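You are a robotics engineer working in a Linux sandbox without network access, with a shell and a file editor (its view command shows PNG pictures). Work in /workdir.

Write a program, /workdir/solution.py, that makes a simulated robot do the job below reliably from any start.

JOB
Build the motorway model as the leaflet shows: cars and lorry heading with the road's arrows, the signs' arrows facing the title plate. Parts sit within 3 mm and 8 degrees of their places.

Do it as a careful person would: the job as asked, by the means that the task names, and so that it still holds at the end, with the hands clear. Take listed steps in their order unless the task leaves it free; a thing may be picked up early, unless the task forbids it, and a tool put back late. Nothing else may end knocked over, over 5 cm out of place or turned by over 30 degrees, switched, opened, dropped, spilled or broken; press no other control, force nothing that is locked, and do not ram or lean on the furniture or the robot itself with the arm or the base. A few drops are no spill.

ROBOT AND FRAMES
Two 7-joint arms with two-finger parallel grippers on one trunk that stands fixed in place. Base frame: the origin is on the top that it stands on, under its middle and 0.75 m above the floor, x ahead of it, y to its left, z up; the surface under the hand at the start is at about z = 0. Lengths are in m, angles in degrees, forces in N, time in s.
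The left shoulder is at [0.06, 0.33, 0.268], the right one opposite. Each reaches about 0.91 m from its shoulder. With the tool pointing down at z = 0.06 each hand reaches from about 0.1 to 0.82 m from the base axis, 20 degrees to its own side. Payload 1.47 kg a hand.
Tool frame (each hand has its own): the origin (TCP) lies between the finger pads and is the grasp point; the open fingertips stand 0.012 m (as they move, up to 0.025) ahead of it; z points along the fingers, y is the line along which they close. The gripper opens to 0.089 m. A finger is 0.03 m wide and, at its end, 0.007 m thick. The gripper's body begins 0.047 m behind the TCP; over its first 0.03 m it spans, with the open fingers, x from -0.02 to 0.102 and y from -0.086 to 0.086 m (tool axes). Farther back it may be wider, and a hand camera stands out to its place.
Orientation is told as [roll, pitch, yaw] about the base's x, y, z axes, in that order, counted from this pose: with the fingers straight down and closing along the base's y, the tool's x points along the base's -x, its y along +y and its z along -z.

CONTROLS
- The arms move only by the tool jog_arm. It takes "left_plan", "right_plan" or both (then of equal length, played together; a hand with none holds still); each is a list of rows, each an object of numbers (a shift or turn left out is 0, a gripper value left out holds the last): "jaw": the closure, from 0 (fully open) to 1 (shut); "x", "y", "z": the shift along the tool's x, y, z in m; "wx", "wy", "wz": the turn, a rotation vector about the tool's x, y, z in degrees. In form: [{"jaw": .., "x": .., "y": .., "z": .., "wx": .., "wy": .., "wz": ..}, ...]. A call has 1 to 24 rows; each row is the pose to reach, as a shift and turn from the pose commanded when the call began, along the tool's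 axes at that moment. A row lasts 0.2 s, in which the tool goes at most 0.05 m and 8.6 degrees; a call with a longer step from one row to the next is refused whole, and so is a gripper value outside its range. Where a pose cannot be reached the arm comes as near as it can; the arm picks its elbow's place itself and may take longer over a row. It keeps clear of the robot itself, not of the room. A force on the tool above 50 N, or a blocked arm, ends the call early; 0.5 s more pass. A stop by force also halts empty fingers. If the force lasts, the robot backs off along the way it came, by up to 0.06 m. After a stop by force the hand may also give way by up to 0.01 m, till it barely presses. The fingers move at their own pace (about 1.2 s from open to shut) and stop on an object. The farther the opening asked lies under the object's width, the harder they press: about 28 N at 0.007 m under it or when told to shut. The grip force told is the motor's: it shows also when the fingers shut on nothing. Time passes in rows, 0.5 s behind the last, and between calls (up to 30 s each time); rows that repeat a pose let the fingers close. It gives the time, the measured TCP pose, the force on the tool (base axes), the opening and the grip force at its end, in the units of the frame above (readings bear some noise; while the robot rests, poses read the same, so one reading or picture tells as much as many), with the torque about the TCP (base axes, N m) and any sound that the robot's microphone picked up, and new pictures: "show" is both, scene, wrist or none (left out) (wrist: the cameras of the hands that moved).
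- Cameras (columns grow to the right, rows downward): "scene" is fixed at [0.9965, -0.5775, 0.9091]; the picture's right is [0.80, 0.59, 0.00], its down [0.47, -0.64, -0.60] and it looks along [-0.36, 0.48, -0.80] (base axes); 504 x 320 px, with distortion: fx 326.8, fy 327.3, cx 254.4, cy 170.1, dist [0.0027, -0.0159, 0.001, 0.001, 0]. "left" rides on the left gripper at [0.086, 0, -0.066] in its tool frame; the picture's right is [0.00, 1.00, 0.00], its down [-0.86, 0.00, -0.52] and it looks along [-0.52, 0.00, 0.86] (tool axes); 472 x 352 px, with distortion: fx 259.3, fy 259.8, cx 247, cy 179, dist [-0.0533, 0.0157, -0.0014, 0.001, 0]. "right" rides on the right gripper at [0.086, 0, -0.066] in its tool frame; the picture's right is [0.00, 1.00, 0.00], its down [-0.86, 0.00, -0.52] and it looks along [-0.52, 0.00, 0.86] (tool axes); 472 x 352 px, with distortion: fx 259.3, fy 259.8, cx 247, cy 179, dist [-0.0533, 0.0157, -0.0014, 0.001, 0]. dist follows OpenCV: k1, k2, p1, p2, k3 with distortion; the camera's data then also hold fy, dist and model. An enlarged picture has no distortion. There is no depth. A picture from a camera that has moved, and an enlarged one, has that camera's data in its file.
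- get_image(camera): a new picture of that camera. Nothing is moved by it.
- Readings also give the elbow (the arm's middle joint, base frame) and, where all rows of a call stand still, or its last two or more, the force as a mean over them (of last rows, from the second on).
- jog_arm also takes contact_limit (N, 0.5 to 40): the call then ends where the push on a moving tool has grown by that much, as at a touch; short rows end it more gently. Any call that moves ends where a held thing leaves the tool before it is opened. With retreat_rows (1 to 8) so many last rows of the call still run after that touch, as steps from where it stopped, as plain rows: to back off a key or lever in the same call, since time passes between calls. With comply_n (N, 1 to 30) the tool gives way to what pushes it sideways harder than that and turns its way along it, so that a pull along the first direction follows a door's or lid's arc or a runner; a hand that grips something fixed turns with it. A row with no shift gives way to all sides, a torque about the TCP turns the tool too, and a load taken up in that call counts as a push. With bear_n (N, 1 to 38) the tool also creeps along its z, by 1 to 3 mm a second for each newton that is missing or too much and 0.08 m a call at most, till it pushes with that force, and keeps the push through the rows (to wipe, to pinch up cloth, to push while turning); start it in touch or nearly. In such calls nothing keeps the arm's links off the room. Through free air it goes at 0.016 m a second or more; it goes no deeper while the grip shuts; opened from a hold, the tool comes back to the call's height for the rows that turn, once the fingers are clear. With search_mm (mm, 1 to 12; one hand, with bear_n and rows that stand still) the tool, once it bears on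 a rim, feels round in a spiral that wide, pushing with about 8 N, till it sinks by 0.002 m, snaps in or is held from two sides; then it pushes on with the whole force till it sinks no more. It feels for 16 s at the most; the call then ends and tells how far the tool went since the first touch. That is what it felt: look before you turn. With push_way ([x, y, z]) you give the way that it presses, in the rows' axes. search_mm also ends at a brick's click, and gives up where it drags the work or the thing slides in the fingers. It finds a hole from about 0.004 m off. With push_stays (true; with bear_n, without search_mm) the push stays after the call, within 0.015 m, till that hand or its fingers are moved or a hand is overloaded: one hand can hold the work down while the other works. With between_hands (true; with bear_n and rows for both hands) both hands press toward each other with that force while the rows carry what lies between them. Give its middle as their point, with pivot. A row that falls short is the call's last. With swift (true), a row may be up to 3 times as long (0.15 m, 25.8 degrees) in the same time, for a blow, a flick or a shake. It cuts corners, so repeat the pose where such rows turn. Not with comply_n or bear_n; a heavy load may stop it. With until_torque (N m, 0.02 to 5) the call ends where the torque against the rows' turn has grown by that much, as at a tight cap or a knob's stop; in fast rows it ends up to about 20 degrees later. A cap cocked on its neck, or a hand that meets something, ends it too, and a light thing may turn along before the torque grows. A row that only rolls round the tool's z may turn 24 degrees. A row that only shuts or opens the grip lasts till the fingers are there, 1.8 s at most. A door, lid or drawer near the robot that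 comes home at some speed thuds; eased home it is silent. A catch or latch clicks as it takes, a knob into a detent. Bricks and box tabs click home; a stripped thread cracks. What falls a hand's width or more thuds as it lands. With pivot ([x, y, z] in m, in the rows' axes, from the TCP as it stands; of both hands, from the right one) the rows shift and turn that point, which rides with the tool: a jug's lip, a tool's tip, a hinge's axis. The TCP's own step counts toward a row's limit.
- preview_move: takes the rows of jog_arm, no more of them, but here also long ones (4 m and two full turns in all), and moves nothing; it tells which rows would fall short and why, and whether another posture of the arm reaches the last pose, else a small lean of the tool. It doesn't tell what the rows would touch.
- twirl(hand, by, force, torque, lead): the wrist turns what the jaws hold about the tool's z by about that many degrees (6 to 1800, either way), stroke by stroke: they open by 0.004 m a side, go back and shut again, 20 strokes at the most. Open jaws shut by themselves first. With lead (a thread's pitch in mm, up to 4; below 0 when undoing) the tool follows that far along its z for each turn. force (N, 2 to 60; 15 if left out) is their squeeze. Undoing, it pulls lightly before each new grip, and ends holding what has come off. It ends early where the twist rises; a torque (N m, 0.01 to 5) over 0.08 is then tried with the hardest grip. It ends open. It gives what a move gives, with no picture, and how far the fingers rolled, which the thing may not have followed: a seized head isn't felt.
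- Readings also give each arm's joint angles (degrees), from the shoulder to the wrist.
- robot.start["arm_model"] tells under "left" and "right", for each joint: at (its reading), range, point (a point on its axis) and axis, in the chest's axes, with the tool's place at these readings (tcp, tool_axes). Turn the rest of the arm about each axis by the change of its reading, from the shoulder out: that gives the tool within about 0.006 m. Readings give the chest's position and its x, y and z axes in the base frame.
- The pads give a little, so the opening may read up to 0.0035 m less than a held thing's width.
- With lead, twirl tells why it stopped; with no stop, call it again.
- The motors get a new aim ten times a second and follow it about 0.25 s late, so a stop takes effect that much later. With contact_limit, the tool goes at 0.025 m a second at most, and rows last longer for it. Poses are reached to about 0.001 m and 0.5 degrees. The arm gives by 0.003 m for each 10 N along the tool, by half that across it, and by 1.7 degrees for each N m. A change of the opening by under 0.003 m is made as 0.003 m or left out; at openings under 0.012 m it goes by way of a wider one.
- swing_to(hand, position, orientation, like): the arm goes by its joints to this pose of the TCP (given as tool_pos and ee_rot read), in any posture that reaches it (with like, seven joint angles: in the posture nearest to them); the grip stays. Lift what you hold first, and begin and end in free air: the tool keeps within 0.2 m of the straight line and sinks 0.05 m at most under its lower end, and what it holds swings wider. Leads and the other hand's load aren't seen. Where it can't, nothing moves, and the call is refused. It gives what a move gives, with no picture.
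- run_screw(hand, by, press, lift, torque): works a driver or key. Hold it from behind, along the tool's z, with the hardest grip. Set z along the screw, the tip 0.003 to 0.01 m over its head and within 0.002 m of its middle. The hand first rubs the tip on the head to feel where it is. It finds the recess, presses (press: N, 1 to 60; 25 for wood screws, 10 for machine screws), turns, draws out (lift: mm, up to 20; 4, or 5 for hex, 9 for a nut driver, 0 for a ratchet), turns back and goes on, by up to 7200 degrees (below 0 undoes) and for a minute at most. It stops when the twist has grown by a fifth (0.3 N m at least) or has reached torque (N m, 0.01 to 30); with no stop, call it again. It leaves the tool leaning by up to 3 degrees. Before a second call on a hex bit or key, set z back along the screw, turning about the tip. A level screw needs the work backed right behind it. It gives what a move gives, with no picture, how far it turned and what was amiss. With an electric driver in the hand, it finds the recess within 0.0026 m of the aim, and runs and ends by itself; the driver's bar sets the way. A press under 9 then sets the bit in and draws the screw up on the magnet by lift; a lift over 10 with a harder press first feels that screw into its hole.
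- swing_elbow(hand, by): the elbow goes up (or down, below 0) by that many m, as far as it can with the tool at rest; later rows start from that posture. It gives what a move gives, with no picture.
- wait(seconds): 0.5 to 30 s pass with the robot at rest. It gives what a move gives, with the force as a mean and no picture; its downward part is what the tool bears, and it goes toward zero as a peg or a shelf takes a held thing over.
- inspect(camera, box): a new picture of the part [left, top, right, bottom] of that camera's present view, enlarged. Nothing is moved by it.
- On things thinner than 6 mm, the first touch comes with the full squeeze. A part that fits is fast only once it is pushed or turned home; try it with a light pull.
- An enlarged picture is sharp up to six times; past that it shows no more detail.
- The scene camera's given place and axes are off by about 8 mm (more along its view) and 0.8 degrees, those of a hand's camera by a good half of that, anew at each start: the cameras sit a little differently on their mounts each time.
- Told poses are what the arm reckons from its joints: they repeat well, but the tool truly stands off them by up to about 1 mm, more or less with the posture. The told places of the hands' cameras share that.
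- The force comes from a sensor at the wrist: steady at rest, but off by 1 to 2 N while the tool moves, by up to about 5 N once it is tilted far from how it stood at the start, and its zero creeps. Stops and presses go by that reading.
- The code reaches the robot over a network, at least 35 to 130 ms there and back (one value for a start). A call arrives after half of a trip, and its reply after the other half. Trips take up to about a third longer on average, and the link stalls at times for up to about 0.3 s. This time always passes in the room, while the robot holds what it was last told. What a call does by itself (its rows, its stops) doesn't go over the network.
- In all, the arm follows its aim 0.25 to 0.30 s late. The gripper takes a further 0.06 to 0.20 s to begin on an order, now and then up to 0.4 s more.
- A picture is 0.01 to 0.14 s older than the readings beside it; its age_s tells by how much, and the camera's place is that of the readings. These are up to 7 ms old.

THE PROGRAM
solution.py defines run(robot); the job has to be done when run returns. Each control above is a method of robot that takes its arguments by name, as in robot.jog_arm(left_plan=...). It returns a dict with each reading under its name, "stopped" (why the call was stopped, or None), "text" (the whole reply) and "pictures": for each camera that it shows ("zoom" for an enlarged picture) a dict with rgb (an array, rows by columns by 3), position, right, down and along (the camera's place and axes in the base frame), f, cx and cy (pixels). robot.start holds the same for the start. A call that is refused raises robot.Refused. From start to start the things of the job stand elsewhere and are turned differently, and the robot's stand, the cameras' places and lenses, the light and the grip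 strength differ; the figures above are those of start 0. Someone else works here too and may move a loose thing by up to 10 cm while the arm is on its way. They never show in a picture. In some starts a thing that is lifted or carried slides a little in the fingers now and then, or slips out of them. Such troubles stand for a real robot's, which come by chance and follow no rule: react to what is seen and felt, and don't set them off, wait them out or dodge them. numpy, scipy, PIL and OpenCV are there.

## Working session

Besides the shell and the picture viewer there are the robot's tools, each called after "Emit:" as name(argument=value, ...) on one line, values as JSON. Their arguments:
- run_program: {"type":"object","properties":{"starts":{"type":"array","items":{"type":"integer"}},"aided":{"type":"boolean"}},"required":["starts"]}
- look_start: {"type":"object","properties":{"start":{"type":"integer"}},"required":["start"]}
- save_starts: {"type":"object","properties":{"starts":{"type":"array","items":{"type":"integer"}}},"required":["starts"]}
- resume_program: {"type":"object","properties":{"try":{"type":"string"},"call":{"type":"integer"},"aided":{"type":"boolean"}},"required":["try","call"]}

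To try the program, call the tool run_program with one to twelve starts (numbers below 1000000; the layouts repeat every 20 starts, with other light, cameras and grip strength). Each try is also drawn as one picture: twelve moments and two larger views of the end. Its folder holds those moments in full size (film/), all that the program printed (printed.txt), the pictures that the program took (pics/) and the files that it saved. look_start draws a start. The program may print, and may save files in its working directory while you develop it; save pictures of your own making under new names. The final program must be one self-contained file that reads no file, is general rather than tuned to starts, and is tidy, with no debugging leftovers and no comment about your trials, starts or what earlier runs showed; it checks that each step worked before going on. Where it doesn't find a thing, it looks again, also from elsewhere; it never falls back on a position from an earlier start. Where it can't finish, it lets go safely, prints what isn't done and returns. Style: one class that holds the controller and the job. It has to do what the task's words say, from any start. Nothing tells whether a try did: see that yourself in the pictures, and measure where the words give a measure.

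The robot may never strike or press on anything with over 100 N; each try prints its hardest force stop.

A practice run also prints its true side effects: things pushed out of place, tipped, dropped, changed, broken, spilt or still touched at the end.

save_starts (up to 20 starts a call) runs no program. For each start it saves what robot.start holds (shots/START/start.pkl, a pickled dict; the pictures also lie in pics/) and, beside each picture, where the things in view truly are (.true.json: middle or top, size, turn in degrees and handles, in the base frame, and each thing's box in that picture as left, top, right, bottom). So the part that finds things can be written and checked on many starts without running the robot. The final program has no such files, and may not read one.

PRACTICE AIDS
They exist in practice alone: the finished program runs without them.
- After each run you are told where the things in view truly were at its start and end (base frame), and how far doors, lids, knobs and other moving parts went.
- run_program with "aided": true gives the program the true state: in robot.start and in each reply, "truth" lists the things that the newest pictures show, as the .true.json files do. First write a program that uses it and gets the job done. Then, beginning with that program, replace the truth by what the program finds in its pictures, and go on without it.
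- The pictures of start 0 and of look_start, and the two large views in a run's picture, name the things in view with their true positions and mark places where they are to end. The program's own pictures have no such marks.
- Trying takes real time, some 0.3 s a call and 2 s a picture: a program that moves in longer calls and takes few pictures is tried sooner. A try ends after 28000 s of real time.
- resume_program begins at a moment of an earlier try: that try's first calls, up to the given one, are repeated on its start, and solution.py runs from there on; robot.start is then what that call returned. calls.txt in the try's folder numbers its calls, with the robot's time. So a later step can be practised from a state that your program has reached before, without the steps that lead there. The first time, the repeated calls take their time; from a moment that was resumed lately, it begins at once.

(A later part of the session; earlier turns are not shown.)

```bash
cd /workdir && sed -n 1,420p src/f_builder.py
```

```text
# ---------------------------------------------------------------- the job

MAT_TOP, BASE_TOP = 0.006, 0.022
OVER_PARTS, OVER_ALL = 0.11, 0.31  # heights that clear any loose part, and anything on the bench
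FOUND, CERTAIN = 0.36, 0.47  # scores at which a fit is believed, and believed without a search
SEARCH_STEP = 0.004
SEARCH_REACH = (0.12, 0.3) + (2.0,) * 5  # how far from its last place a lost part is sought, in turn
SIGHTINGS = 4  # sightings of the base that have to agree to tell how a camera sits
TRIES = 14  # moves that one place may take
PRESS = 9.0  # enough to push a part home, too little to drag the base along
BENCH_DEPTH = 0.7  # how far back from the middle of the mat there is room for the elbows
OTHER_ARM = np.array([[(-0.1, 0.19, 0.0), (0.21, 0.7, 0.7)]])  # the room that the left arm is parked in
LEAFLET_BULK = np.array([[(-0.212, 0.0, -0.15), (0.212, 0.304, 0.0)]])  # the board and its stand
OPEN_BENCH = np.array([[(-0.2, -0.48, -1.0), (0.42, 0.48, 1.0)],  # round the mat, in its axes
                       [(-0.32, -0.36, -1.0), (0.0, 0.48, 1.0)]])


class Builder:
    """The two arms, what is known about the bench, and the job.

    A step that goes wrong raises InterruptedError and is planned afresh from what is then seen;
    RuntimeError ends the job."""

    def __init__(self, robot):
        self.robot = robot
        self.arms = [arm_model(robot.start, name) for name in HANDS]
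        self.read(robot.start)
        kinds = kit()
        self.places = [Record(name=name, pose=shift(x * MM, y * MM, z * MM) @ turn("z", angle),
                              part=None, tries=0) for step in STEPS for name, x, y, z, angle in step]
        self.parts = [Record(name=place.name, kind=kinds[place.name], shape=kinds[place.name].shape,
                             pose=None, last=None, place=None, sure=False, since=0, searches=2,
                             stagings=0) for place in self.places]
        self.base = Record(shape=model_base([]), rest=shift(z=BASE_TOP), pose=None,
                           pegged=model_base(base_pegs()), pegs=build(base_pegs()))
        self.mat = Record(shape=work_mat(), rest=shift(z=MAT_TOP), pose=None)
        self.leaflet = Record(shape=leaflet(), pose=None)
        self.leaflet.rest = turn("z", 90) @ resting(self.leaflet.shape, turn("x", 60))
        self.covariance = np.kron(np.eye(3), doubt(6, 0.6))  # of the base and the two lenses
        self.views, self.pictures = [], 0
        self.mirages = []  # the names and middles of finds that a closer look did not bear out
        self.lowest = OVER_ALL

    def run(self):
        try:
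            self.get_bearings()
            while place := self.next_place():
                place.tries += 1
                if place.tries > TRIES:
                    raise RuntimeError(f"the {place.name} does not get to its place")
                self.attempt(self.work_on, place)
        except RuntimeError as trouble:
            print("Giving up:", trouble)
        self.finish()

    def attempt(self, step, *arguments):
        try:
            step(*arguments)
            return True
        except (InterruptedError, ValueError, self.robot.Refused) as trouble:
            print("Setback:", trouble)
            return False

    def insist(self, step, *arguments):
        if not any(self.attempt(step, *arguments) for _ in range(4)):
            raise RuntimeError(f"cannot {step.__name__.replace('_', ' ')}")

    def next_place(self):
        """The first empty place; the finished model is looked over before there is none."""
        if all(place.part for place in self.places):
            self.insist(self.look_model_over)
        for place in self.places[::-1]:
            if place.part and not place.part.sure and not self.holder():
                self.attempt(self.check_seat, place.part)
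        return next((place for place in self.places if not place.part), None)

    def work_on(self, place):
        """One move towards filling a place."""
        if not self.holder():
            self.find_missing(place)
            for part in self.loose():
                if part.name == place.name and not part.sure:
                    self.identify(part)
        move = self.plan(place)
        if not move.arm:
            if self.holder():
                self.put_aside(self.holder())
            raise InterruptedError(f"no way to bring a {place.name}")
        if not move.arm.load:
            self.pick(move)
        if move.place:
            self.put_in_place(move)
        else:
            self.put_down(move)

    def finish(self):
        """Lets go of what is held, clears the hands and tells what is not done."""
        for _ in range(3):
            if self.holder():
                self.attempt(self.put_aside, self.holder())
        if self.mat.pose is not None:
            for arm in self.arms * 2:
                self.attempt(self.park, arm)
        empty = [place.name for place in self.places if not place.part]
        print("Not in place: " + ", ".join(empty) if empty else "The model is built.")

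    # ------------------------------------------------------------ what is known

    def holder(self):
        return next((arm for arm in self.arms if arm.load), None)

    def standing(self, but=None):
        return [part for part in self.parts if part.pose is not None and part is not but]

    def loose(self):
        return [part for part in self.standing() if not part.place]

    def missing(self):
        return [part for part in self.parts
                if part.pose is None and all(arm.load is not part for arm in self.arms)]

    def take_off_map(self, part):
        """Notes that a loose part is no longer where it stood."""
        part.last, part.pose, part.searches = part.pose, None, 0

    def set_base(self, pose):
        """Notes where the base is, and so the parts on it."""
        for part in self.standing():
            if part.place:
                part.pose = pose @ inverse(self.base.pose) @ part.pose
        self.base.pose = pose

    def floor(self, points):
        """The height of the base, the mat or the bench under each point."""
        height = np.zeros(points.shape[:-1])
        for thing in (self.mat, self.base):
            over = np.abs(carry(inverse(thing.pose), points)[..., :2]) < thing.shape.size[:2] / 2
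            height[over.all(-1)] = thing.rest[2, 3]
        return height

    def obstacles(self, but=None):
        return [(thing.shape, thing.pose) for thing in (self.leaflet, *self.standing(but))
                if thing.pose is not None]

    # ------------------------------------------------------------ moving

    def read(self, reply):
        """Takes in the readings; tells why the call was stopped, if it was."""
        for arm in self.arms:
            turned = Rotation.from_euler("xyz", reply[f"{arm.name}_ee_rot"], degrees=True)
            arm.pose = frame(reply[f"{arm.name}_tool_pos"], turned.as_matrix()) @ DOWN
            arm.joints = np.radians(reply[f"{arm.name}_joint angles"])
            arm.opening = reply[f"{arm.name}_grip_width"]
        return reply["stopped"]

    def arrive(self, arm, target, reply):
        """Takes in the reply to a move, and notes the aim from which the next rows count."""
        stopped = self.read(reply)
        distance, angle = apart(target, arm.pose)
        there = not stopped and distance < 2 * MM and angle < 1.5
        arm.aim = nudged(target, 0.35 * offset(target, arm.pose)) if there else arm.pose
        return stopped

    def play(self, arm, rows, **options):
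        return self.robot.jog_arm(**{f"{arm.name}_plan": rows}, **options)

    def jog(self, arm, poses, stride=0.04, **options):
        """Leads the tool through some poses; tells why it was stopped, if it was."""
        steps = in_steps(arm.aim, poses, stride)
        for some in np.split(steps, range(23, len(steps), 23)):
            rows = offset(arm.aim, some) * np.repeat([1, 180 / np.pi], 3)
            rows = [dict(zip(("x", "y", "z", "wx", "wy", "wz"), row)) for row in rows.tolist()]
            if stopped := self.arrive(arm, some[-1], self.play(arm, rows, **options)):
                return stopped
        return None

    def swing(self, arm, way):
        """Follows rows of joint angles; tells why it was stopped, if it was."""
        tools = forward(arm, way)[0]
        turned = Rotation.from_matrix((tools[-1] @ DOWN)[:3, :3]).as_euler("xyz", degrees=True)
        try:
            return self.arrive(arm, tools[-1], self.robot.swing_to(
                hand=arm.name, position=tools[-1, :3, 3].tolist(), orientation=turned.tolist(),
                like=np.degrees(way[-1]).tolist()))
        except self.robot.Refused as refusal:
            return self.jog(arm, tools) if np.ptp(way[:, 2]) < 0.3 else str(refusal)

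    def open_to(self, arm, opening):
        if abs(arm.opening - opening) > 3 * MM:
            self.read(self.play(arm, [{"jaw": float(np.clip(1 - opening / FULL_OPENING, 0, 1))}]))

    def elbow_room(self, arm, joints):
        """The share of the wished distance from the wall and the leaflet that the arm's links keep.
        Till the leaflet is found, the bracket of the upper arm has to point backwards."""
        balls = links(arm, joints)
        to_wall = balls[..., 0].min(1) - LINK_RADIUS - (self.mat.pose[0, 3] - BENCH_DEPTH)
        if self.leaflet.pose is None:
            return np.minimum(to_wall / 0.05, (50 - np.abs(np.degrees(joints[:, 0]) - 55)) / 10)
        to_board = box_gap(carry(inverse(self.leaflet.pose), balls), self.leaflet.shape.box).min(1)
        return np.minimum(to_wall / 0.05, (to_board - LINK_RADIUS) / 0.02)

    def stance(self, arm, tools, back, near=None, twist=0.0):
        """Joint angles for tool poses, with their strain and elbow room. These count also where
        the tool is drawn back so far."""
        joints, strain = reach(arm, tools, near, np.radians(twist))
        share = self.elbow_room(arm, joints)
        if back:
            drawn, extra = reach(arm, tools @ shift(z=-back), joints)
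            strain += 0.5 * extra + 8 * (drawn - joints)[:, 4] ** 2
            share = np.minimum(share, self.elbow_room(arm, drawn))
        return joints, strain, share

    def posture(self, arm, tools, back):
        """The best stance for each tool pose; the upper arm is twisted where it would else be
        cramped."""
        joints, strain, share = self.stance(arm, tools, back)
        for twist, extra in TWISTS:
            rows = np.flatnonzero(np.isfinite(strain) & (shortfall(share) > extra))
            if len(rows):
                other, cost, spare = self.stance(arm, tools[rows], back, twist=twist)
                better = cost + extra + shortfall(spare) < strain[rows] + shortfall(share[rows])
                rows = rows[better]
                joints[rows], strain[rows], share[rows] = other[better], cost[better] + extra, spare[better]
        return joints, strain, share

    def room(self, arm, tools, joints, boxes, wish, but=None):
        """The share of the wished distance from all things that the arm keeps at each pose. The
        load counts unless it is the part to leave out."""
        load = carry(tools, cargo(arm, but))
        points = np.concatenate([carry(tools, lattice(boxes)), load], 1)
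        gaps = [box_gap(carry(inverse(thing.pose), points), thing.shape.box)
                for thing in (self.mat, self.base)]
        share = np.min(gaps + [points[..., 2]], axis=(0, 2)) / (wish - 5 * MM)
        mirror = [1, -np.sign(arm.points[0, 1]), 1]
        share = np.minimum(share, box_gap(points * mirror, OTHER_ARM).min(1) / 0.04)
        if self.leaflet.pose is not None:
            gap = box_gap(carry(inverse(self.leaflet.pose), points), LEAFLET_BULK).min(1)
            share = np.min([share, gap / (wish + 0.02), self.elbow_room(arm, joints)], axis=0)
        things = [(part.shape, part.pose) for part in self.standing(but)]
        for shape, pose in things + [(self.base.pegs, self.base.pose)]:
            seen = inverse(tools) @ pose
            near = gripper_gap(middle_of(shape, seen), boxes) < np.linalg.norm(shape.size) / 2 + wish
            if near.any():
                gap = gripper_gap(carry(seen[near], shape.cloud), boxes).min(1)
                share[near] = np.minimum(share[near], gap / wish)
            gap = box_gap(carry(inverse(pose), load), shape.box).min(1, initial=np.inf)
            share = np.minimum(share, gap / wish)
        return share

    def straying(self, tools, boxes):
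        """How far the gripper gets from the mat while it is low, to where other things may stand."""
        points = carry(tools, lattice(boxes)[::3])
        beyond = box_gap(carry(inverse(self.mat.pose), points), OPEN_BENCH)
        return np.minimum(beyond, np.maximum(OVER_ALL - points[..., 2], 0)).max(1)

    def hardship(self, arm, tools, boxes, wish, but=None, back=0.0, near=None):
        """The cost of each tool pose, infinite if it cannot be taken or drawn back from so far,
        and its joint angles, which may have to be near some others."""
        joints, cost, elbow = (self.posture(arm, tools, back) if near is None else
                               self.stance(arm, tools, back, near))
        for failed in arm.failures:
            distance, angle = apart(failed, tools)
            cost += 4 * np.exp(-(distance / 0.12) ** 2 - (angle / 25) ** 2)
        fine = np.flatnonzero(np.isfinite(cost))
        if len(fine):
            share = np.minimum(elbow[fine], self.room(arm, tools[fine], joints[fine], boxes, wish, but))
            cost[fine] += (np.where(share > 0.25, shortfall(share), np.inf)
                           + (self.straying(tools[fine], boxes) / 0.06) ** 2)
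        return cost, joints

    def effort(self, arm, tools):
        """The cost of being at each of some poses in free air, and its joint angles."""
        boxes = gripper(arm.opening)
        cost, joints = self.hardship(arm, tools, boxes, 0.03)
        cost[(tools[:, 2, 3] < self.lowest + 0.02) | (self.straying(tools, boxes) > 0.02)] = np.inf
        return cost + 10 * shortfall(self.elbow_room(arm, joints)), joints

    def easiest(self, arms, tools, costs):
        """The arm and the index of the tool pose for which the costs and the effort are least."""
        cheap, totals = np.argsort(costs)[:400], []
        for arm in arms:
            effort, joints = self.effort(arm, tools[cheap])
            totals.append(costs[cheap] + effort + 0.2 * np.abs(joints - arm.joints).max(1) + arm.parked)
        if not np.isfinite(np.min(totals)):
            raise InterruptedError("no pose to go to")
        which, best = np.unravel_index(np.argmin(totals), np.shape(totals))
        return arms[which], cheap[best]

    def ascent(self, arm, pose, joints, level):
        """The best way from a pose up to where all that the arm carries is above a level: straight
        up, or bending in towards the shoulder."""
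        boxes = gripper(arm.opening)
        rise = max(level - carry(pose, np.r_[lattice(boxes), cargo(arm)])[:, 2].min(), 0)
        inward = unit((arm.points[0] - pose[:3, 3]) * [1, 1, 0])
        done = np.linspace(0, 1, 3 + int(rise / 0.03))[1:, None]
        best = Record(cost=np.inf)
        for pull in (0, 0.06, 0.14, 0.24):
            if best.cost > 6 * pull:
                tools = frame(rise * UP * done * (2 - done) + pull * inward * done ** 2) @ pose
                way, strain = reach(arm, tools, joints)
                share = self.room(arm, tools, way, boxes, 0.01)
                cost = (6 * pull + strain.max() ** 0.5 + shortfall(share).mean()
                        + 2 * np.abs(way - joints)[:, 4].max() ** 2)
                if cost < best.cost:
                    best = Record(cost=cost, tools=tools if rise + pull > 0.004 else [], joints=way[-1])
        return best

    def route(self, arm, goal, joints):
        """The lowest good way to a pose with its joint angles: an ascent, a swing and a descent."""
        boxes = gripper(arm.opening)
        allowed = self.straying(np.array([arm.pose, goal]), boxes).max() + 0.02
        best = Record(cost=np.inf)
        for level in np.arange(self.lowest, 0.42, 0.055):
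            if best.cost < 8 * level:
                break
            up, down = self.ascent(arm, arm.pose, arm.joints, level), self.ascent(arm, goal, joints, level)
            if up.cost + down.cost < best.cost:
                way = np.linspace(up.joints, down.joints, 3 + int(np.abs(up.joints - down.joints).max() / 0.1))
                tools = forward(arm, way)[0]
                share = self.room(arm, tools, way, boxes, 0.03)
                cost = (8 * level + up.cost + down.cost + 5 * shortfall(share.min())
                        + (max(self.straying(tools, boxes).max() - allowed, 0) / 0.02) ** 2)
                if cost < best.cost and share.min() > min(0.45, share[0], share[-1]) - 0.05:
                    best = Record(cost=cost, up=up.tools, way=way, down=down.tools)
        return best

    def travel(self, arm, goal, onward=None):
        """Takes the tool to a pose, with the other arm out of the way. The arm takes the posture
        that suits the pose to which it is to go on."""
        for other in self.arms:
            if other is not arm:
                self.park(other)
        arm.parked = False
        self.move_to(arm, goal, onward)

    def move_to(self, arm, goal, onward=None):
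        final, back = (goal, 0) if onward is None else (onward, DRAW_BACK)
        joints = reach(arm, goal[None], self.posture(arm, final[None], back)[0])[0][0]
        route = self.route(arm, goal, joints)
        stopped = "no free way"
        if np.isfinite(route.cost):
            stopped = self.jog(arm, route.up) if len(route.up) else None
            if not stopped and len(route.up) and np.abs(arm.joints - route.way[0]).max() > 0.4:
                return self.move_to(arm, goal, onward)
            for way in np.array_split(route.way, 1 + int(np.ptp(route.way[:, 0]) / 1.3)):
                stopped = stopped or self.swing(arm, way)
            if np.abs(arm.joints - route.way[-1]).max() > 0.8:
                stopped = stopped or "it took another posture"
            if len(route.down):
                stopped = stopped or self.jog(arm, [*route.down[-2::-1], goal])
        distance, angle = apart(arm.pose, goal)
        if stopped or distance > 0.008 or angle > 4:
            if arm.load:
                self.check_load(arm, self.picture(arm))
            arm.failures.append(final)
            raise InterruptedError(f"the {arm.name} arm did not get there: {stopped or 'it fell short'}")

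    def park(self, arm):
        """Puts the hand high up on its own side."""
        if not arm.parked:
            outward = turn("z", np.array([50, 30, 10]) * np.sign(arm.points[0, 1]))[:, None]
            tools = frame(arm.points[0]) @ outward @ shift(0.3, 0, 0.16) @ turn("z", range(0, 360, 15))
            tools = tools.reshape(-1, 4, 4) @ DOWN
            best = tools[self.easiest([arm], tools, np.repeat([0, 0.7, 2], 24))[1]]
            self.move_to(arm, best)
            arm.parked = True

    # ------------------------------------------------------------ looking

    def picture(self, arm, zoom=1.0):
        """A view from the hand's camera, once the arm is at rest."""
        self.read(self.robot.wait(seconds=0.5))
        middle = np.array(self.robot.start["pictures"][arm.name]["rgb"].shape[1::-1]) / 2
        box = np.r_[middle - middle / zoom, middle + middle / zoom].tolist()
        reply = (self.robot.inspect(camera=arm.name, box=box) if zoom > 1 else
                 self.robot.get_image(camera=arm.name))
        view = develop(reply["pictures"]["zoom" if zoom > 1 else arm.name], arm.cast)
        view.arm, view.tool, view.number = arm, arm.pose, self.pictures
        view.pose = arm.pose @ arm.mount @ arm.lens
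        view.blockers = [(fingers(round(arm.opening / MM)), arm.pose)]
        if arm.load:
            view.blockers.append((arm.load.shape, arm.pose @ arm.held))
        for older in self.views:
            older.maps.clear()
        self.views, self.pictures = self.views[-39:] + [view], self.pictures + 1
        return view

    def staged(self, view, but=None):
        """The view with all that is known to stand in it, but one part."""
        return with_blockers(view, view.blockers + self.obstacles(but))

    def look(self, arms, tools, costs, zoom):
        """A view from the cheapest of some tool poses; each may have a zoom of its own."""
        arm, best = self.easiest(arms, tools, costs)
        self.travel(arm, tools[best])
        return self.picture(arm, np.broadcast_to(zoom, len(tools))[best])

    def look_at(self, part, normals):
        """A close view of a part, as square as may be onto a face with one of these normals."""
        middle = middle_of(part.shape, part.pose)
        tools = viewpoints(middle, (0.2, 0.27, 0.34, 0.41), (10, 35, 50))
        sights = (tools @ shift(*CAMERA))[:, :3, 3] - middle
        facing, distances = (unit(sights) @ np.transpose(normals)).max(1), np.linalg.norm(sights, axis=1)
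        clear = unblocked(middle + sights, middle, self.obstacles(part)) & (facing > 0.45)
        costs = np.where(clear, 4 * (1 - facing) + 5 * distances + self.likeness(tools) / 3, np.inf)
        return self.look(self.arms, tools, costs, np.maximum(distances / 0.15, 1.7))

    def likeness(self, tools):
        """A cost for seeing much the same as in the last few views."""
        cost = np.zeros(len(tools))
        for view in self.views[-3:]:
            distance, angle = apart(view.tool, tools)
            cost += 3 * np.maximum(1 - angle / 110, 0) * (distance < 0.4)
        return cost

    def get_bearings(self):
        """Finds the base, the mat and the leaflet, and how the cameras sit on the hands."""
        self.insist(self.scan_scene)
```

```bash
cd /workdir && sed -n 420,700p src/f_builder.py
```

```text
        self.insist(self.scan_scene)
        self.insist(self.find_leaflet)
        for arm in sorted(self.arms, key=self.base_distance):
            for _ in range(4 * SIGHTINGS):
                if arm.sightings < SIGHTINGS:
                    self.insist(self.sight_base, arm)
        found = best_fit(self.leaflet.shape, [self.leaflet.pose], self.views, (10, 10, 3),
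                         (0.2, 0.2, 3), (6, 4, 2))
        self.leaflet.pose = levelled(self.leaflet.rest, found.pose)
        self.fit_mat([shift(x=x) for x in (0, 0.03, -0.03, 0.06, -0.06, 0.09, -0.09)])

    def base_distance(self, arm):
        return np.linalg.norm(arm.points[0] - self.base.pose[:3, 3])

    def scan_scene(self):
        """Rough places of the base and the mat from the scene camera."""
        reply = self.robot.get_image(camera="scene") if self.pictures else self.robot.start
        views, self.pictures = [develop(reply["pictures"]["scene"])], self.pictures + 1
        found = seek(self.base.shape, self.base.rest, 180, grid((0.52, 0, 0), (0.25, 0.6), 0.008), views, 0.008)
        if found.score < 0.25:
            raise InterruptedError("the scene camera does not show the base")
        self.base.pose = levelled(self.base.rest, found.pose)
        spots = grid(self.base.pose[:3, 3] * [1, 1, 0], (0.07, 0.15), 0.012)
        found = seek(self.mat.shape, turn("z", -20) @ self.mat.rest, 40, spots, views, 0.012)
        self.mat.pose = levelled(self.mat.rest, found.pose)

    def fit_mat(self, shifts):
        """Finds the mat's edges in the hands' views, setting out from some shifts of its pose."""
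        found = best_fit(self.mat.shape, self.mat.pose @ np.array(shifts),
                         [self.staged(view) for view in self.views], (30, 30, 1), (0.1, 0.1, 4),
                         (16, 10, 6, 3, 1.5))
        self.mat.pose = levelled(self.mat.rest, found.pose)

    def find_leaflet(self):
        """Looks back from high up for the leaflet, which stands behind the mat and faces it."""
        behind = (self.mat.pose @ shift(x=-0.3))[:3, 3] * [1, 1, 0]
        tools = viewpoints(behind + 0.13 * UP, 0.42, (20, 30, 40))
        backward = tools[:, :3, 0] @ self.mat.pose[:3, 0]
        view = self.look(self.arms, tools, self.likeness(tools) - 3 * backward ** 3, 1.0)
        found = seek(self.leaflet.shape, turn("z", heading(self.mat.pose) - 30) @ self.leaflet.rest, 60,
                     grid(behind, (0.12, 0.25), 0.01), [view], 0.01)
        if found.score < 0.25:
            raise InterruptedError("the leaflet is not to be seen")
        self.leaflet.pose, self.lowest = levelled(self.leaflet.rest, found.pose), OVER_PARTS

    def sight_base(self, arm):
        """Finds the base in a new view, and learns from it how the camera sits and tints."""
        if not arm.load:
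            self.open_to(arm, FULL_OPENING)
        middle = self.base.pose[:3, 3]
        tools = viewpoints(middle, (0.28, 0.38), (0, 15, 30, 45))
        costs = self.likeness(tools) + 10 * np.linalg.norm(tools[:, :3, 3] - middle, axis=1)
        view = self.look([arm], tools, costs, 1.0)
        views = [self.staged(view)]
        rough = seek(self.base.shape, self.base.rest, 180, grid(middle * [1, 1, 0], 0.13, 0.007), views, 0.007)
        along_road = rough.pose @ frame(grid(0, (0, 0.06), 0.007))
        rough = best_fit(self.base.shape, [self.base.pose, *along_road], views, 5, 1, (4, 3, 2, 1, 0.6))
        fits = [best_fit(self.base.pegged, [rough.pose @ way], views, 5, 1, (3, 2, 1, 0.5, 0.4))
                for way in turn("z", (0, 180))]
        if any(place.part for place in self.places):
            found = min(fits, key=lambda found: apart(self.base.pose, found.pose)[1])
        else:
            found = max(fits, key=lambda found: appraise(self.base.pegs, found.pose, views).edges)
        if found.support < 0.6:
            raise InterruptedError("the base is not to be seen")
        self.calibrate(view, found)
        arm.cast += (road_cast(self.base.shape, found.pose, views[0]) - arm.cast) / arm.sightings

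    def calibrate(self, view, found):
        """Updates the poses of the base and the lenses by a sighting, as a Kalman filter does. One
        that disagrees puts the base in doubt, and also a lens that is not yet well known."""
        lever = adjoint(inverse(found.pose) @ view.pose)
        slope = np.hstack([np.eye(6)] + [-lever * (arm is view.arm) for arm in self.arms])
        noise = np.linalg.inv(found.weights + np.eye(6)) + lever @ doubt(0.5, 0.05) @ lever.T
        error = offset(self.base.pose, found.pose)
        spread = slope @ self.covariance @ slope.T + noise
        if error @ np.linalg.solve(spread, error) > 60 or self.covariance[2, 2] > MM ** 2:
            self.set_base(levelled(self.base.rest, found.pose))
            self.covariance[:6], self.covariance[:, :6] = 0, 0
            self.covariance[:6, :6] = doubt((30, 30, 0.2), (0.02, 0.02, 5))
            if view.arm.sightings < SIGHTINGS:
                own = 6 + 6 * HANDS.index(view.arm.name)
                self.covariance[own:own + 6, own:own + 6] += doubt(6, 0.6)
                view.arm.sightings = 0
            error, spread = offset(self.base.pose, found.pose), slope @ self.covariance @ slope.T + noise
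        view.arm.sightings += 1
        gain = np.linalg.solve(spread, slope @ self.covariance).T
        self.covariance -= gain @ spread @ gain.T
        steps = (gain @ error).reshape(3, 6)
        self.set_base(nudged(self.base.pose, steps[0]))
        for arm, step in zip(self.arms, steps[1:]):
            arm.lens = nudged(arm.lens, step)
        for older in self.views:
            older.pose = older.tool @ older.arm.mount @ older.arm.lens

    # ------------------------------------------------------------ finding the parts

    def bench_spots(self, parts, step):
        """Points on the floor where some missing parts may be."""
        spots = carry(self.mat.pose, grid((-0.05, 0, 0), (0.3, 0.66), step))
        spots[:, 2] = self.floor(spots)
        likely = np.zeros(len(spots), bool)
        for part in parts:
            if part.last is None:
                likely |= (spots[:, 2] < BASE_TOP) | (part.searches > 3)
            else:
                distance = np.linalg.norm(spots[:, :2] - middle_of(part.shape, part.last)[:2], axis=1)
                likely |= distance < SEARCH_REACH[part.searches]
        return spots[likely & (box_gap(carry(inverse(self.leaflet.pose), spots), LEAFLET_BULK) > 0)]

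    def survey(self, spots):
        """New views that show each spot, and those near the mat twice, as far as the arms get them."""
        first, looks = self.pictures, np.zeros(len(spots), int)
        near = box_gap(carry(inverse(self.mat.pose), spots), self.mat.shape.box) < 0.09
        earlier = np.array([view.tool for view in self.views])[:, None]
        for arm in sorted(self.arms, key=lambda arm: arm.parked):
            own = spots[:, 1] * arm.points[0, 1] >= 0
            if len(spots) < 200:
                own[:] = own.mean() >= 0.5
            if not own.any():
                continue
            self.open_to(arm, FULL_OPENING)
            targets = spots[own][np.unique(np.floor(spots[own] / 0.07), axis=0, return_index=True)[1]]
            tools = viewpoints(targets, 0.35, (0, 14, 28), 30)
            costs, joints = self.effort(arm, tools)
            tools, joints, costs = (values[np.isfinite(costs)] for values in (tools, joints, costs))
            costs += 2 * (np.linalg.norm(earlier[..., :3, :] - tools[:, :3], axis=(2, 3)) < 0.1).any(0)
            shown = in_survey_view(carry(inverse(tools @ arm.mount), spots))
            while len(tools):
                gains = shown @ (own * ((looks == 0) * (1.5 + 1.5 * near) + (looks == 1) * near))
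                best = np.argmax(gains / (2 + costs + 0.2 * np.abs(joints - arm.joints).max(1)))
                if gains[best] < min(30, 0.4 * own.sum()):
                    break
                if self.attempt(self.travel, arm, tools[best]):
                    looks += sees(self.staged(self.picture(arm, 1.3)), spots + 0.02 * UP, 20)[0]
                shown[apart(tools[best], tools)[0] < 0.05] = False
        return [view for view in self.views if view.number >= first]

    def find_missing(self, place):
        """Searches ever more widely for parts that are not on the map, longest for one that is
        needed for this place."""
        while True:
            lacking = all(part.name != place.name for part in self.loose())
            parts = [part for part in self.missing() if part.searches < (
                len(SEARCH_REACH) if lacking and part.name == place.name else 4)]
            if not parts:
                break
            views = self.survey(self.bench_spots(parts, 0.03))
            if all(part.last is None and part.pose is None for part in self.parts):
                views = self.views
                self.fit_mat([shift(y=y) for y in (0, 0.04, -0.04, 0.08, -0.08)])
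            if views:
                self.find(parts, views)
            for part in parts:
                part.searches += part.pose is None
        if lacking:
            raise RuntimeError(f"no {place.name} is to be found")

    def find(self, parts, views):
        """Puts those of the missing parts on the map that the views show."""
        bare = [with_blockers(view, view.blockers + [(self.leaflet.shape, self.leaflet.pose)])
                for view in views]
        finds = []
        for name in dict.fromkeys(part.name for part in parts):
            wanted = [part for part in parts if part.name == name]
            for guess in self.guesses(wanted, bare):
                found = self.refine(wanted[0], guess, showing(wanted[0].shape, guess, bare))
                middle = middle_of(wanted[0].shape, found.pose)
                if found.score > 0.2:
                    own = appraise(wanted[0].shape, found.pose, showing(wanted[0].shape, guess, bare),
                                   [(self.base.pegged, self.base.pose), (self.mat.shape, self.mat.pose)])
                    found.score = min(found.score, own.score + 0.04)
                found.score -= 0.15 * sum(other == name and np.linalg.norm(spot - middle) < 0.012
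                                          for other, spot in self.mirages)
                finds.append((found, wanted))
        for found, wanted in sorted(finds, key=lambda find: -find[0].score - 0.04 * find[0].pose[2, 2]):
            part = next((part for part in wanted if part.pose is None), None)
            if (part and found.score > FOUND - 0.03 * max(part.searches - 2, 0) and found.share > 0.4
                    and not any(clash(part.shape, found.pose, other.shape, other.pose)
                                for other in self.standing())):
                part.pose, part.sure, part.since = found.pose, False, views[0].number

    def guesses(self, parts, views):
        """Poses at which the views may show some missing parts of one kind."""
        kind, spots = parts[0].kind, self.bench_spots(parts, SEARCH_STEP)
        for other in self.standing():
            spots = spots[box_gap(carry(inverse(other.pose), spots), other.shape.box) > 3 * MM]
        proposals = []
        for rest, sweep in zip(kind.rests, kind.sweeps):
            likely = sift(kind.shape, rest, spots, views, SEARCH_STEP)
            proposals += propose(kind.shape, rest, sweep, likely, views, SEARCH_STEP)
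        return (likeliest(proposals, 10 + 6 * len(parts))
                + [part.last for part in parts if part.last is not None])

    def tipped(self, kind, pose):
        """Poses near a given one in which a part lies across the nearest edge of the mat."""
        edges = self.mat.pose @ turn("z", (0, 90, 180, 270))
        edges = edges @ frame(np.tile(self.mat.shape.size[:2] / 2, 2)[:, None] * [1, 0, 0])
        edge = edges[middle_of(kind.shape, inverse(edges) @ pose)[:, 0].argmax()]
        tips = edge @ turn("y", np.arange(0, 28, 0.25)) @ inverse(edge)
        flat, about = laid(kind, pose, MAT_TOP), frame(middle_of(kind.shape, pose))
        poses = []
        for inward, angle in ((0, 0), (0.003, 0), (0, 7), (0, -7)):
            ways = tips @ frame(-inward * edge[:3, 0]) @ about @ turn("z", angle) @ inverse(about) @ flat
            poses.append(ways[np.abs(carry(ways, kind.shape.corners)[..., 2].min(1)).argmin()])
        return poses

    def refine(self, part, guess, views):
        """The best fit of a part near a guess; one in which it rests on its floor is preferred."""
        free = best_fit(part.shape, [guess], views, (4, 4, 1.5), (5, 5, 10), (3, 2, 1.2, 0.7, 0.5))
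        if free.score < 0.15:
            return free
        ground = carry(free.pose, part.shape.corners)[:, None] + grid(0, 0.004, 0.004)
        levels = np.unique(self.floor(ground))[::-1]
        guesses = [laid(part.kind, free.pose, level) for level in levels]
        if len(levels) > 1 and levels[0] == MAT_TOP and free.score > 0.22:
            guesses += self.tipped(part.kind, free.pose)
        firmness = 0.3 if len(levels) == 1 and free.pose[2, 2] > 0.9 else 1.0
        rested = best_fit(part.shape, guesses, views, (4, 4, firmness), (firmness, firmness, 10),
                          (3, 1.8, 1, 0.6, 0.5))
        return rested if rested.score > free.score - 0.08 else free

    def recheck(self, part, view):
        """Finds a loose part anew in a close view, and raises an error if it is not where it was."""
        found = self.refine(part, part.pose, [self.staged(view, part)])
        before, sure = part.pose, part.sure
        if found.score > CERTAIN:
            part.pose = found.pose
        else:
            self.take_off_map(part)
            self.find([part], [view])
            if part.pose is None and found.score > FOUND:
                part.pose = found.pose
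        if part.pose is None:
            self.mirages.append((part.name, middle_of(part.shape, before)))
            raise InterruptedError(f"the {part.name} is not to be seen where it was")
        distance, angle = apart(before @ part.kind.turns, part.pose)
        if distance.min() > 0.012 or angle.min() > 35:
            raise InterruptedError(f"the {part.name} does not lie as it did")
        part.pose, part.sure = part.pose @ inverse(part.kind.turns[angle.argmin()]), sure

    def review(self, view, but=None):
        """Doubts the parts that the view should show well and does not."""
        for part in self.standing(but):
            if np.linalg.norm(middle_of(part.shape, part.pose) - view.pose[:3, 3]) < 0.36:
                views = [self.staged(view, part)]
                found = best_fit(part.shape, [part.pose], views, 2, 3, (2, 1, 0.6))
                gone = found.share > 0.75 and found.score < 0.17
                if part.place and (gone or mark_sighting(part.kind, found.pose, views) < 0):
                    part.sure = False
                elif gone:
                    print(f"A {part.name} has left its place.")
                    self.take_off_map(part)

    def identify(self, part):
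        """Settles which way round a part lies, where its outline leaves that open."""
        for looks_left in (4, 3, 2, 1, 0):
            recent = [view for view in self.views if view.number >= part.since]
            views = [self.staged(view, part) for view in showing(part.shape, part.pose, recent)]
            ways = [self.refine(part, part.pose @ way, views) for way in part.kind.alike]
            ways, normals = open_ways(part.kind, ways, views)
            if not (normals and looks_left and self.attempt(self.look_at, part, normals)):
                break
            self.recheck(part, self.views[-1])
        part.pose, part.sure = ways[0].pose, True

    # ------------------------------------------------------------ planning

    def best_move(self, arm, part, goals, surcharges, limit=np.inf):
        """The cheapest way for an arm to bring a part to one of some poses, if it costs less
        than the limit."""
        best = Record(cost=limit, arm=None)
        holding = arm.load is part
        for grips in [arm.grips] if holding else grips_of(part.kind):
            boxes = gripper(grips.width, grips.opened, STAND_OFF)
            picks = grips.costs + (0 if holding else
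                                   rough_cost(arm, part.shape, part.pose[None], grips, 40)[0] + arm.parked)
            puts = rough_cost(arm, part.shape, goals, grips, 30) + surcharges[:, None]
            rough = picks + puts.min(0)
            for batch in np.array_split(np.argsort(rough)[:1500], 15):
                batch = batch[rough[batch] < best.cost]
```

```bash
cd /workdir && sed -n 700,970p src/f_builder.py
```

```text
                batch = batch[rough[batch] < best.cost]
                if not len(batch):
                    break
                cost, joints = np.zeros(1), arm.joints[None]
                if not holding:
                    cost, joints = self.hardship(arm, part.pose @ grips.poses[batch], boxes, 0.008, part, DRAW_BACK)
                totals = puts[:, batch] + picks[batch] + cost + 0.08 * np.abs(joints - arm.joints).max(1)
                pairs = np.argsort(totals, axis=None)[:200]
                goal, grip = np.unravel_index(pairs[totals.flat[pairs] < best.cost], totals.shape)
                if len(goal):
                    tools = goals[goal] @ grips.poses[batch[grip]]
                    cost, final = self.hardship(arm, tools, boxes, 0.008, part, DRAW_BACK)
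                    cost += totals[goal, grip] + 0.08 * np.abs(final - joints[grip]).max(1)
                    k = cost.argmin()
                    if cost[k] < best.cost:
                        best = Record(cost=cost[k], arm=arm, part=part, goal=goals[goal[k]], place=None,
                                      grip=grips.poses[batch[grip[k]]], width=grips.width, opened=grips.opened)
        return best

    def plan(self, place):
        """The move of a part to its place; or to a better place to take it from; or of a part
        that is in the way."""
        holder = self.holder()
        arms = [holder] if holder else self.arms
        parts = [holder.load] if holder else [part for part in self.loose() if part.name == place.name]
        best = Record(cost=np.inf, arm=None)
        for part, arm in product(parts, arms):
            if part.name == place.name and not (holder and holder.regrip):
                goals = self.base.pose @ place.pose @ part.kind.turns
                move = self.best_move(arm, part, goals, np.zeros(len(goals)), best.cost)
                if move.arm:
                    best, best.place = move, place
        for part in parts:
            if best.cost > 6 + 10 * part.stagings:
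                move = self.plan_rest(arms, part, best.cost, 4 + 10 * part.stagings)
                best = move if move.arm else best
        if parts and not best.arm and not holder:
            for other in sorted(self.loose(), key=lambda other: apart(other.pose, parts[0].pose)[0]):
                if not best.arm and not other.stagings and apart(other.pose, parts[0].pose)[0] < 0.2:
                    best = self.plan_rest(arms, other)
        return best

    def free_spots(self, arm, part):
        """The three best spots on the mat for an arm to put a part down, with their costs."""
        radius = np.linalg.norm(part.shape.size[:2]) / 2
        spots = carry(self.mat.pose, grid(0, self.mat.shape.size[:2] / 2 - min(radius + 0.01, 0.05), 0.02))
        gap = np.min([box_gap(carry(inverse(thing.pose), spots + 0.01 * UP), thing.shape.box)
                      for thing in (self.base, *self.standing(part))], axis=0)
        costs = np.where(gap > radius + 0.008, 3 * shortfall(gap / (radius + 0.045)), np.inf)
        for shoulder in (arm.points[0], min(self.arms, key=self.base_distance).points[0]):
            costs += ((np.linalg.norm((spots - shoulder)[:, :2], axis=1) - 0.48) / 0.2) ** 4
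        for _ in range(3):
            best = costs.argmin()
            yield spots[best], costs[best]
            costs[np.linalg.norm(spots - spots[best], axis=1) < 0.06] = np.inf

    def plan_rest(self, arms, part, limit=np.inf, surcharge=0.0):
        """The cheapest move of a part to a free spot: upright, or else with its top towards the
        arm that is to take it next, and in any case not as it lies now."""
        rests = np.array(part.kind.rests + part.kind.leans)
        rests = (turn("z", np.arange(0, 360, 30))[:, None] @ rests).reshape(-1, 4, 4)
        shoulder = min(self.arms, key=self.base_distance).points[0]
        best = Record(cost=limit, arm=None)
        for arm in arms:
            for spot, cost in self.free_spots(arm, part):
                goals, tops = frame(spot) @ rests, rests[:, :3, 2]
                worse = np.select([tops[:, 2] > 0.99, tops[:, 2] > 0.5, tops[:, 2] < -0.5], [0, 2, 40],
                                  14 - 3 * tops @ unit((shoulder - spot) * [1, 1, 0]))
                if part.pose is not None:
                    worse += 30 * ((apart(part.pose, goals)[0] < 0.1) & (tops @ part.pose[:3, 2] > 0.8))
                    worse += 8 * part.stagings * (tops[:, 2] < min(part.pose[2, 2] + 0.3, 0.5))
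                move = self.best_move(arm, part, goals, worse + cost + surcharge, best.cost)
                best = move if move.arm else best
        return best

    # ------------------------------------------------------------ handling

    def pick(self, move):
        arm, part = move.arm, move.part
        self.open_to(arm, move.opened)
        self.travel(arm, part.pose @ stand_off(part.shape, move.grip), part.pose @ move.grip)
        view = self.picture(arm, 1.25)
        self.recheck(part, view)
        self.review(view, part)
        above, tool = part.pose @ stand_off(part.shape, move.grip), part.pose @ move.grip
        boxes = gripper(move.width, move.opened, STAND_OFF)
        if self.hardship(arm, tool[None], boxes, 0.008, part, near=arm.joints)[0][0] > move.cost + 4:
            arm.failures.append(tool)
            raise InterruptedError(f"the {part.name} needs another grip")
        stopped = self.jog(arm, [above, tool], contact_limit=6)
        if not stopped:
            self.read(self.play(arm, [{"jaw": 1.0}]))
        if stopped or not -4.5 * MM < arm.opening - move.width < 3 * MM:
            trouble = stopped or f"the fingers shut to {arm.opening / MM:.0f} mm"
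            arm.failures.append(tool)
            self.open_to(arm, max(move.opened, arm.opening + 0.006 * (not stopped)))
            self.jog(arm, [above])
            self.recheck(part, self.picture(arm, 1.25))
            raise InterruptedError(f"no grip on the {part.name}: {trouble}")
        arm.load, arm.held, arm.regrip = part, inverse(move.grip), False
        arm.grips = Record(width=move.width, opened=move.opened, poses=move.grip[None], costs=np.zeros(1))
        self.take_off_map(part)

    def check_load(self, arm, view):
        """Sees how the part sits in the fingers, and raises an error if it has left them. One that
        has slid far is to be set down and gripped anew."""
        part, views = arm.load, [with_blockers(view, view.blockers[:1])]
        found = best_fit(part.shape, [arm.pose @ arm.held], views, (1, 0.7, 0.7), (0.7, 1.2, 0.7),
                         (1.5, 1, 0.6, 0.4, 0.3), arm.pose)
        pads = shift(z=fingertip(arm.grips.width) - 0.008)
        slides = [shift(x, 0, z) @ pads @ turn("y", angle) @ inverse(pads)
                  for x, z, angle in product((0, 0.005, -0.005), (0, 0.005), (0, 10, -10))]
        slid = best_fit(part.shape, [arm.pose @ slide @ arm.held for slide in slides], views,
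                        (4, 0.7, 4), (0.7, 8, 0.7), (2.5, 1.5, 1, 0.6, 0.4, 0.3), arm.pose)
        moved = np.abs(outline(part.shape, found.pose, views[0]).slope @ offset(found.pose, slid.pose))
        if slid.score > found.score + 0.13 and (found.score < FOUND or np.mean(moved > 1.5) > 0.1):
            found = slid
        if arm.opening < arm.grips.width - 5 * MM or found.score < 0.2 and arm.opening < 5 * MM:
            arm.load, part.last = None, arm.pose @ arm.held
            raise InterruptedError(f"the {part.name} has slipped out of the fingers")
        far = np.greater(apart(arm.pose @ arm.held, found.pose), (0.006, 8)).any()
        arm.regrip |= (far or found.score < 0.2) and part.stagings < 3
        arm.held = inverse(arm.pose) @ found.pose
        arm.grips.poses = inverse(arm.held)[None]
        view.blockers[1:] = [(part.shape, found.pose)]

    def check_base(self, view):
        """The base's pose in a close view; if it has been moved, it is sought and an error raised."""
        shape, views, spreads = self.base.pegged, [self.staged(view)], (2.5, 1.5, 0.8, 0.5, 0.3)
        found = best_fit(shape, [self.base.pose], views, (2, 2, 0.6), (0.1, 0.1, 0.5), spreads)
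        if found.support < 0.75:
            guesses = [found.pose, *(self.base.pose @ frame(grid(0, 0.01, 0.01)))]
            found = best_fit(shape, guesses, views, (10, 10, 0.6), (0.1, 0.1, 3), (7, 4, *spreads))
        if found.support < 0.55:
            self.sight_base(view.arm)
            raise InterruptedError("the base was not where it had been")
        self.set_base(levelled(self.base.rest, found.pose))
        return found.pose

    def line_up(self, move):
        """Holds the part over the goal of a move; returns the tool's pose for it to be there."""
        arm, part, goal = move.arm, move.part, move.goal
        above, on_base = shift(z=part.kind.peg_height + 0.012), inverse(self.base.pose) @ goal
        tool = goal @ inverse(arm.held)
        if np.greater(apart(arm.pose, above @ tool), (0.02, 10)).any():
            self.travel(arm, above @ tool, tool)
        for _ in range(3):
            view = self.picture(arm)
            self.check_load(arm, view)
            if move.place and arm.regrip:
                raise InterruptedError(f"the {part.name} does not sit in the fingers as it should")
            if move.place:
                goal = self.check_base(view) @ on_base
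                move.goal = self.base.pose @ on_base
            tool = goal @ inverse(arm.held)
            if np.less(apart(arm.pose, above @ tool), (0.004, 3)).all():
                break
            boxes = gripper(arm.grips.width, arm.grips.opened, STAND_OFF)
            if np.isinf(self.hardship(arm, tool[None], boxes, 0.008, part, near=arm.joints)[0][0]):
                raise InterruptedError(f"the {part.name} has slid too far in the fingers")
            self.jog(arm, [above @ tool])
        return tool

    def lower(self, arm, tool, height):
        """Brings the tool down on a pose, gently from a height on, till it touches; tells how far
        above the pose that is."""
        self.jog(arm, [shift(z=height) @ tool])
        self.jog(arm, [shift(z=-2 * MM) @ tool], 1.5 * MM, contact_limit=5)
        return arm.pose[2, 3] - tool[2, 3]

    def let_go(self, arm):
        """Opens the fingers and draws the hand back; returns a view of the part."""
        part = arm.load
        self.open_to(arm, arm.grips.opened)
        part.pose, part.since, arm.load = arm.pose @ arm.held, self.pictures, None
        self.jog(arm, [part.pose @ stand_off(part.shape, inverse(arm.held))])
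        return self.picture(arm, 1.25)

    def put_in_place(self, move):
        """Puts the held part on its peg and presses it home. As feeling round for the peg may drag
        the base, that is kept for a part that has been gripped anew."""
        arm, part, peg = move.arm, move.part, move.part.kind.peg_height
        for search in ({}, {"search_mm": 3}, {"search_mm": 5}) if part.stagings else ({}, {}):
            tool = self.line_up(move)
            if 1.5 * MM < self.lower(arm, tool, peg + 0.004) < peg + 0.003:
                down = (-UP @ arm.pose[:3, :3]).tolist()
                self.read(self.play(arm, [{}] * 10, bear_n=PRESS, push_way=down, **search))
                arm.aim = arm.pose
            if arm.pose[2, 3] - tool[2, 3] < 2.8 * MM:
                break
            self.jog(arm, [shift(z=peg + 0.012) @ tool])
        else:
            arm.regrip = True
            raise InterruptedError(f"the {part.name} does not go onto its peg")
        view = self.let_go(arm)
        part.pose, part.place, part.sure, move.place.part = move.goal, move.place, False, part
        part.sure = self.sits(part, view)
        self.review(view, part)

    def put_down(self, move):
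        """Sets the held part down on the mat, where it is to be gripped anew."""
        arm, part = move.arm, move.part
        self.lower(arm, self.line_up(move), 0.012 if arm.regrip else 0.005)
        part.stagings, part.sure = part.stagings + 1, part.sure and not arm.regrip
        view = self.let_go(arm)
        if 0.5 < move.goal[2, 2] < 0.99:
            part.pose, part.sure = laid(part.kind, move.goal, MAT_TOP), False
        self.recheck(part, view)
        self.review(view, part)

    def put_aside(self, arm):
        """Sets the held part down on a free spot, just as it hangs."""
        part, (spot, _) = arm.load, next(self.free_spots(arm, arm.load))
        turned = turn("z", np.arange(0, 360, 15)) @ frame(axes=(arm.pose @ arm.held)[:3, :3])
        tools = np.array([frame(spot) @ resting(part.shape, way) for way in turned]) @ inverse(arm.held)
        high = shift(z=OVER_PARTS + 0.02) @ tools
        best = self.easiest([arm], high, np.zeros(len(high)))[1]
        self.travel(arm, high[best], tools[best])
        self.lower(arm, tools[best], 0.012)
        self.let_go(arm)
        self.take_off_map(part)

    # ------------------------------------------------------------ checking the model

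    def sits(self, part, view):
        """Whether a close view shows a placed part down on its peg and the right way round."""
        goal = self.check_base(view) @ inverse(self.base.pose) @ part.pose
        views = [self.staged(view, part)]
        home = best_fit(part.shape, [goal], views, 0.5, (0.4, 0.4, 2), (1.5, 1, 0.6, 0.4))
        others = [shift(z=part.kind.peg_height) @ goal, *(goal @ turn("z", (0, 180)))]
        other = best_fit(part.shape, others, views, 3, 4, (3, 2, 1.2, 0.7, 0.4))
        best = other if other.score > home.score + 0.08 else home
        distance, angle = apart(goal @ part.kind.turns, best.pose)
        return (best.score > FOUND and distance.min() < 2.8 * MM and angle.min() < 7
                and mark_sighting(part.kind, best.pose, views) >= 0)

    def check_seat(self, part):
        """Looks again at a placed part that is in doubt. If it does not sit, it counts as loose;
        one that carries others has to sit."""
        carries = any(other.place and other.pose[2, 3] > part.pose[2, 3] + MM
                      and overlap(part.shape, part.pose, other.shape, other.pose) > 0
                      for other in self.standing(part))
        front = part.kind.mark and part.pose[:3, :3] @ part.kind.mark.normal
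        sides = turn("z", range(0, 360, 45))[:, :3, 0]
        part.sure = True
        if not carries:
            view = self.look_at(part, [front] if part.kind.mark and front[2] > -0.5 else sides)
            if not self.sits(part, view):
                print(f"The {part.name} does not sit in its place.")
                part.place.part, part.place, part.sure, part.since = None, None, False, view.number
                self.recheck(part, view)

    def look_model_over(self):
        """Sees from both ends of the road that every part is still in its place."""
        for side, target in ((1, (0, 0, 0.03)), (-1, (0, 0.05, 0.07))):
            tools = viewpoints(carry(self.base.pose, np.array([target])), 0.28, (30, 45, 55))
            eyes = (inverse(self.base.pose) @ tools @ shift(*CAMERA))[:, :3, 3]
            view = self.look(self.arms, tools, -15 * side * eyes[:, 1], 1.15)
            self.check_base(view)
            self.review(view)


def run(robot):
    Builder(robot).run()
```

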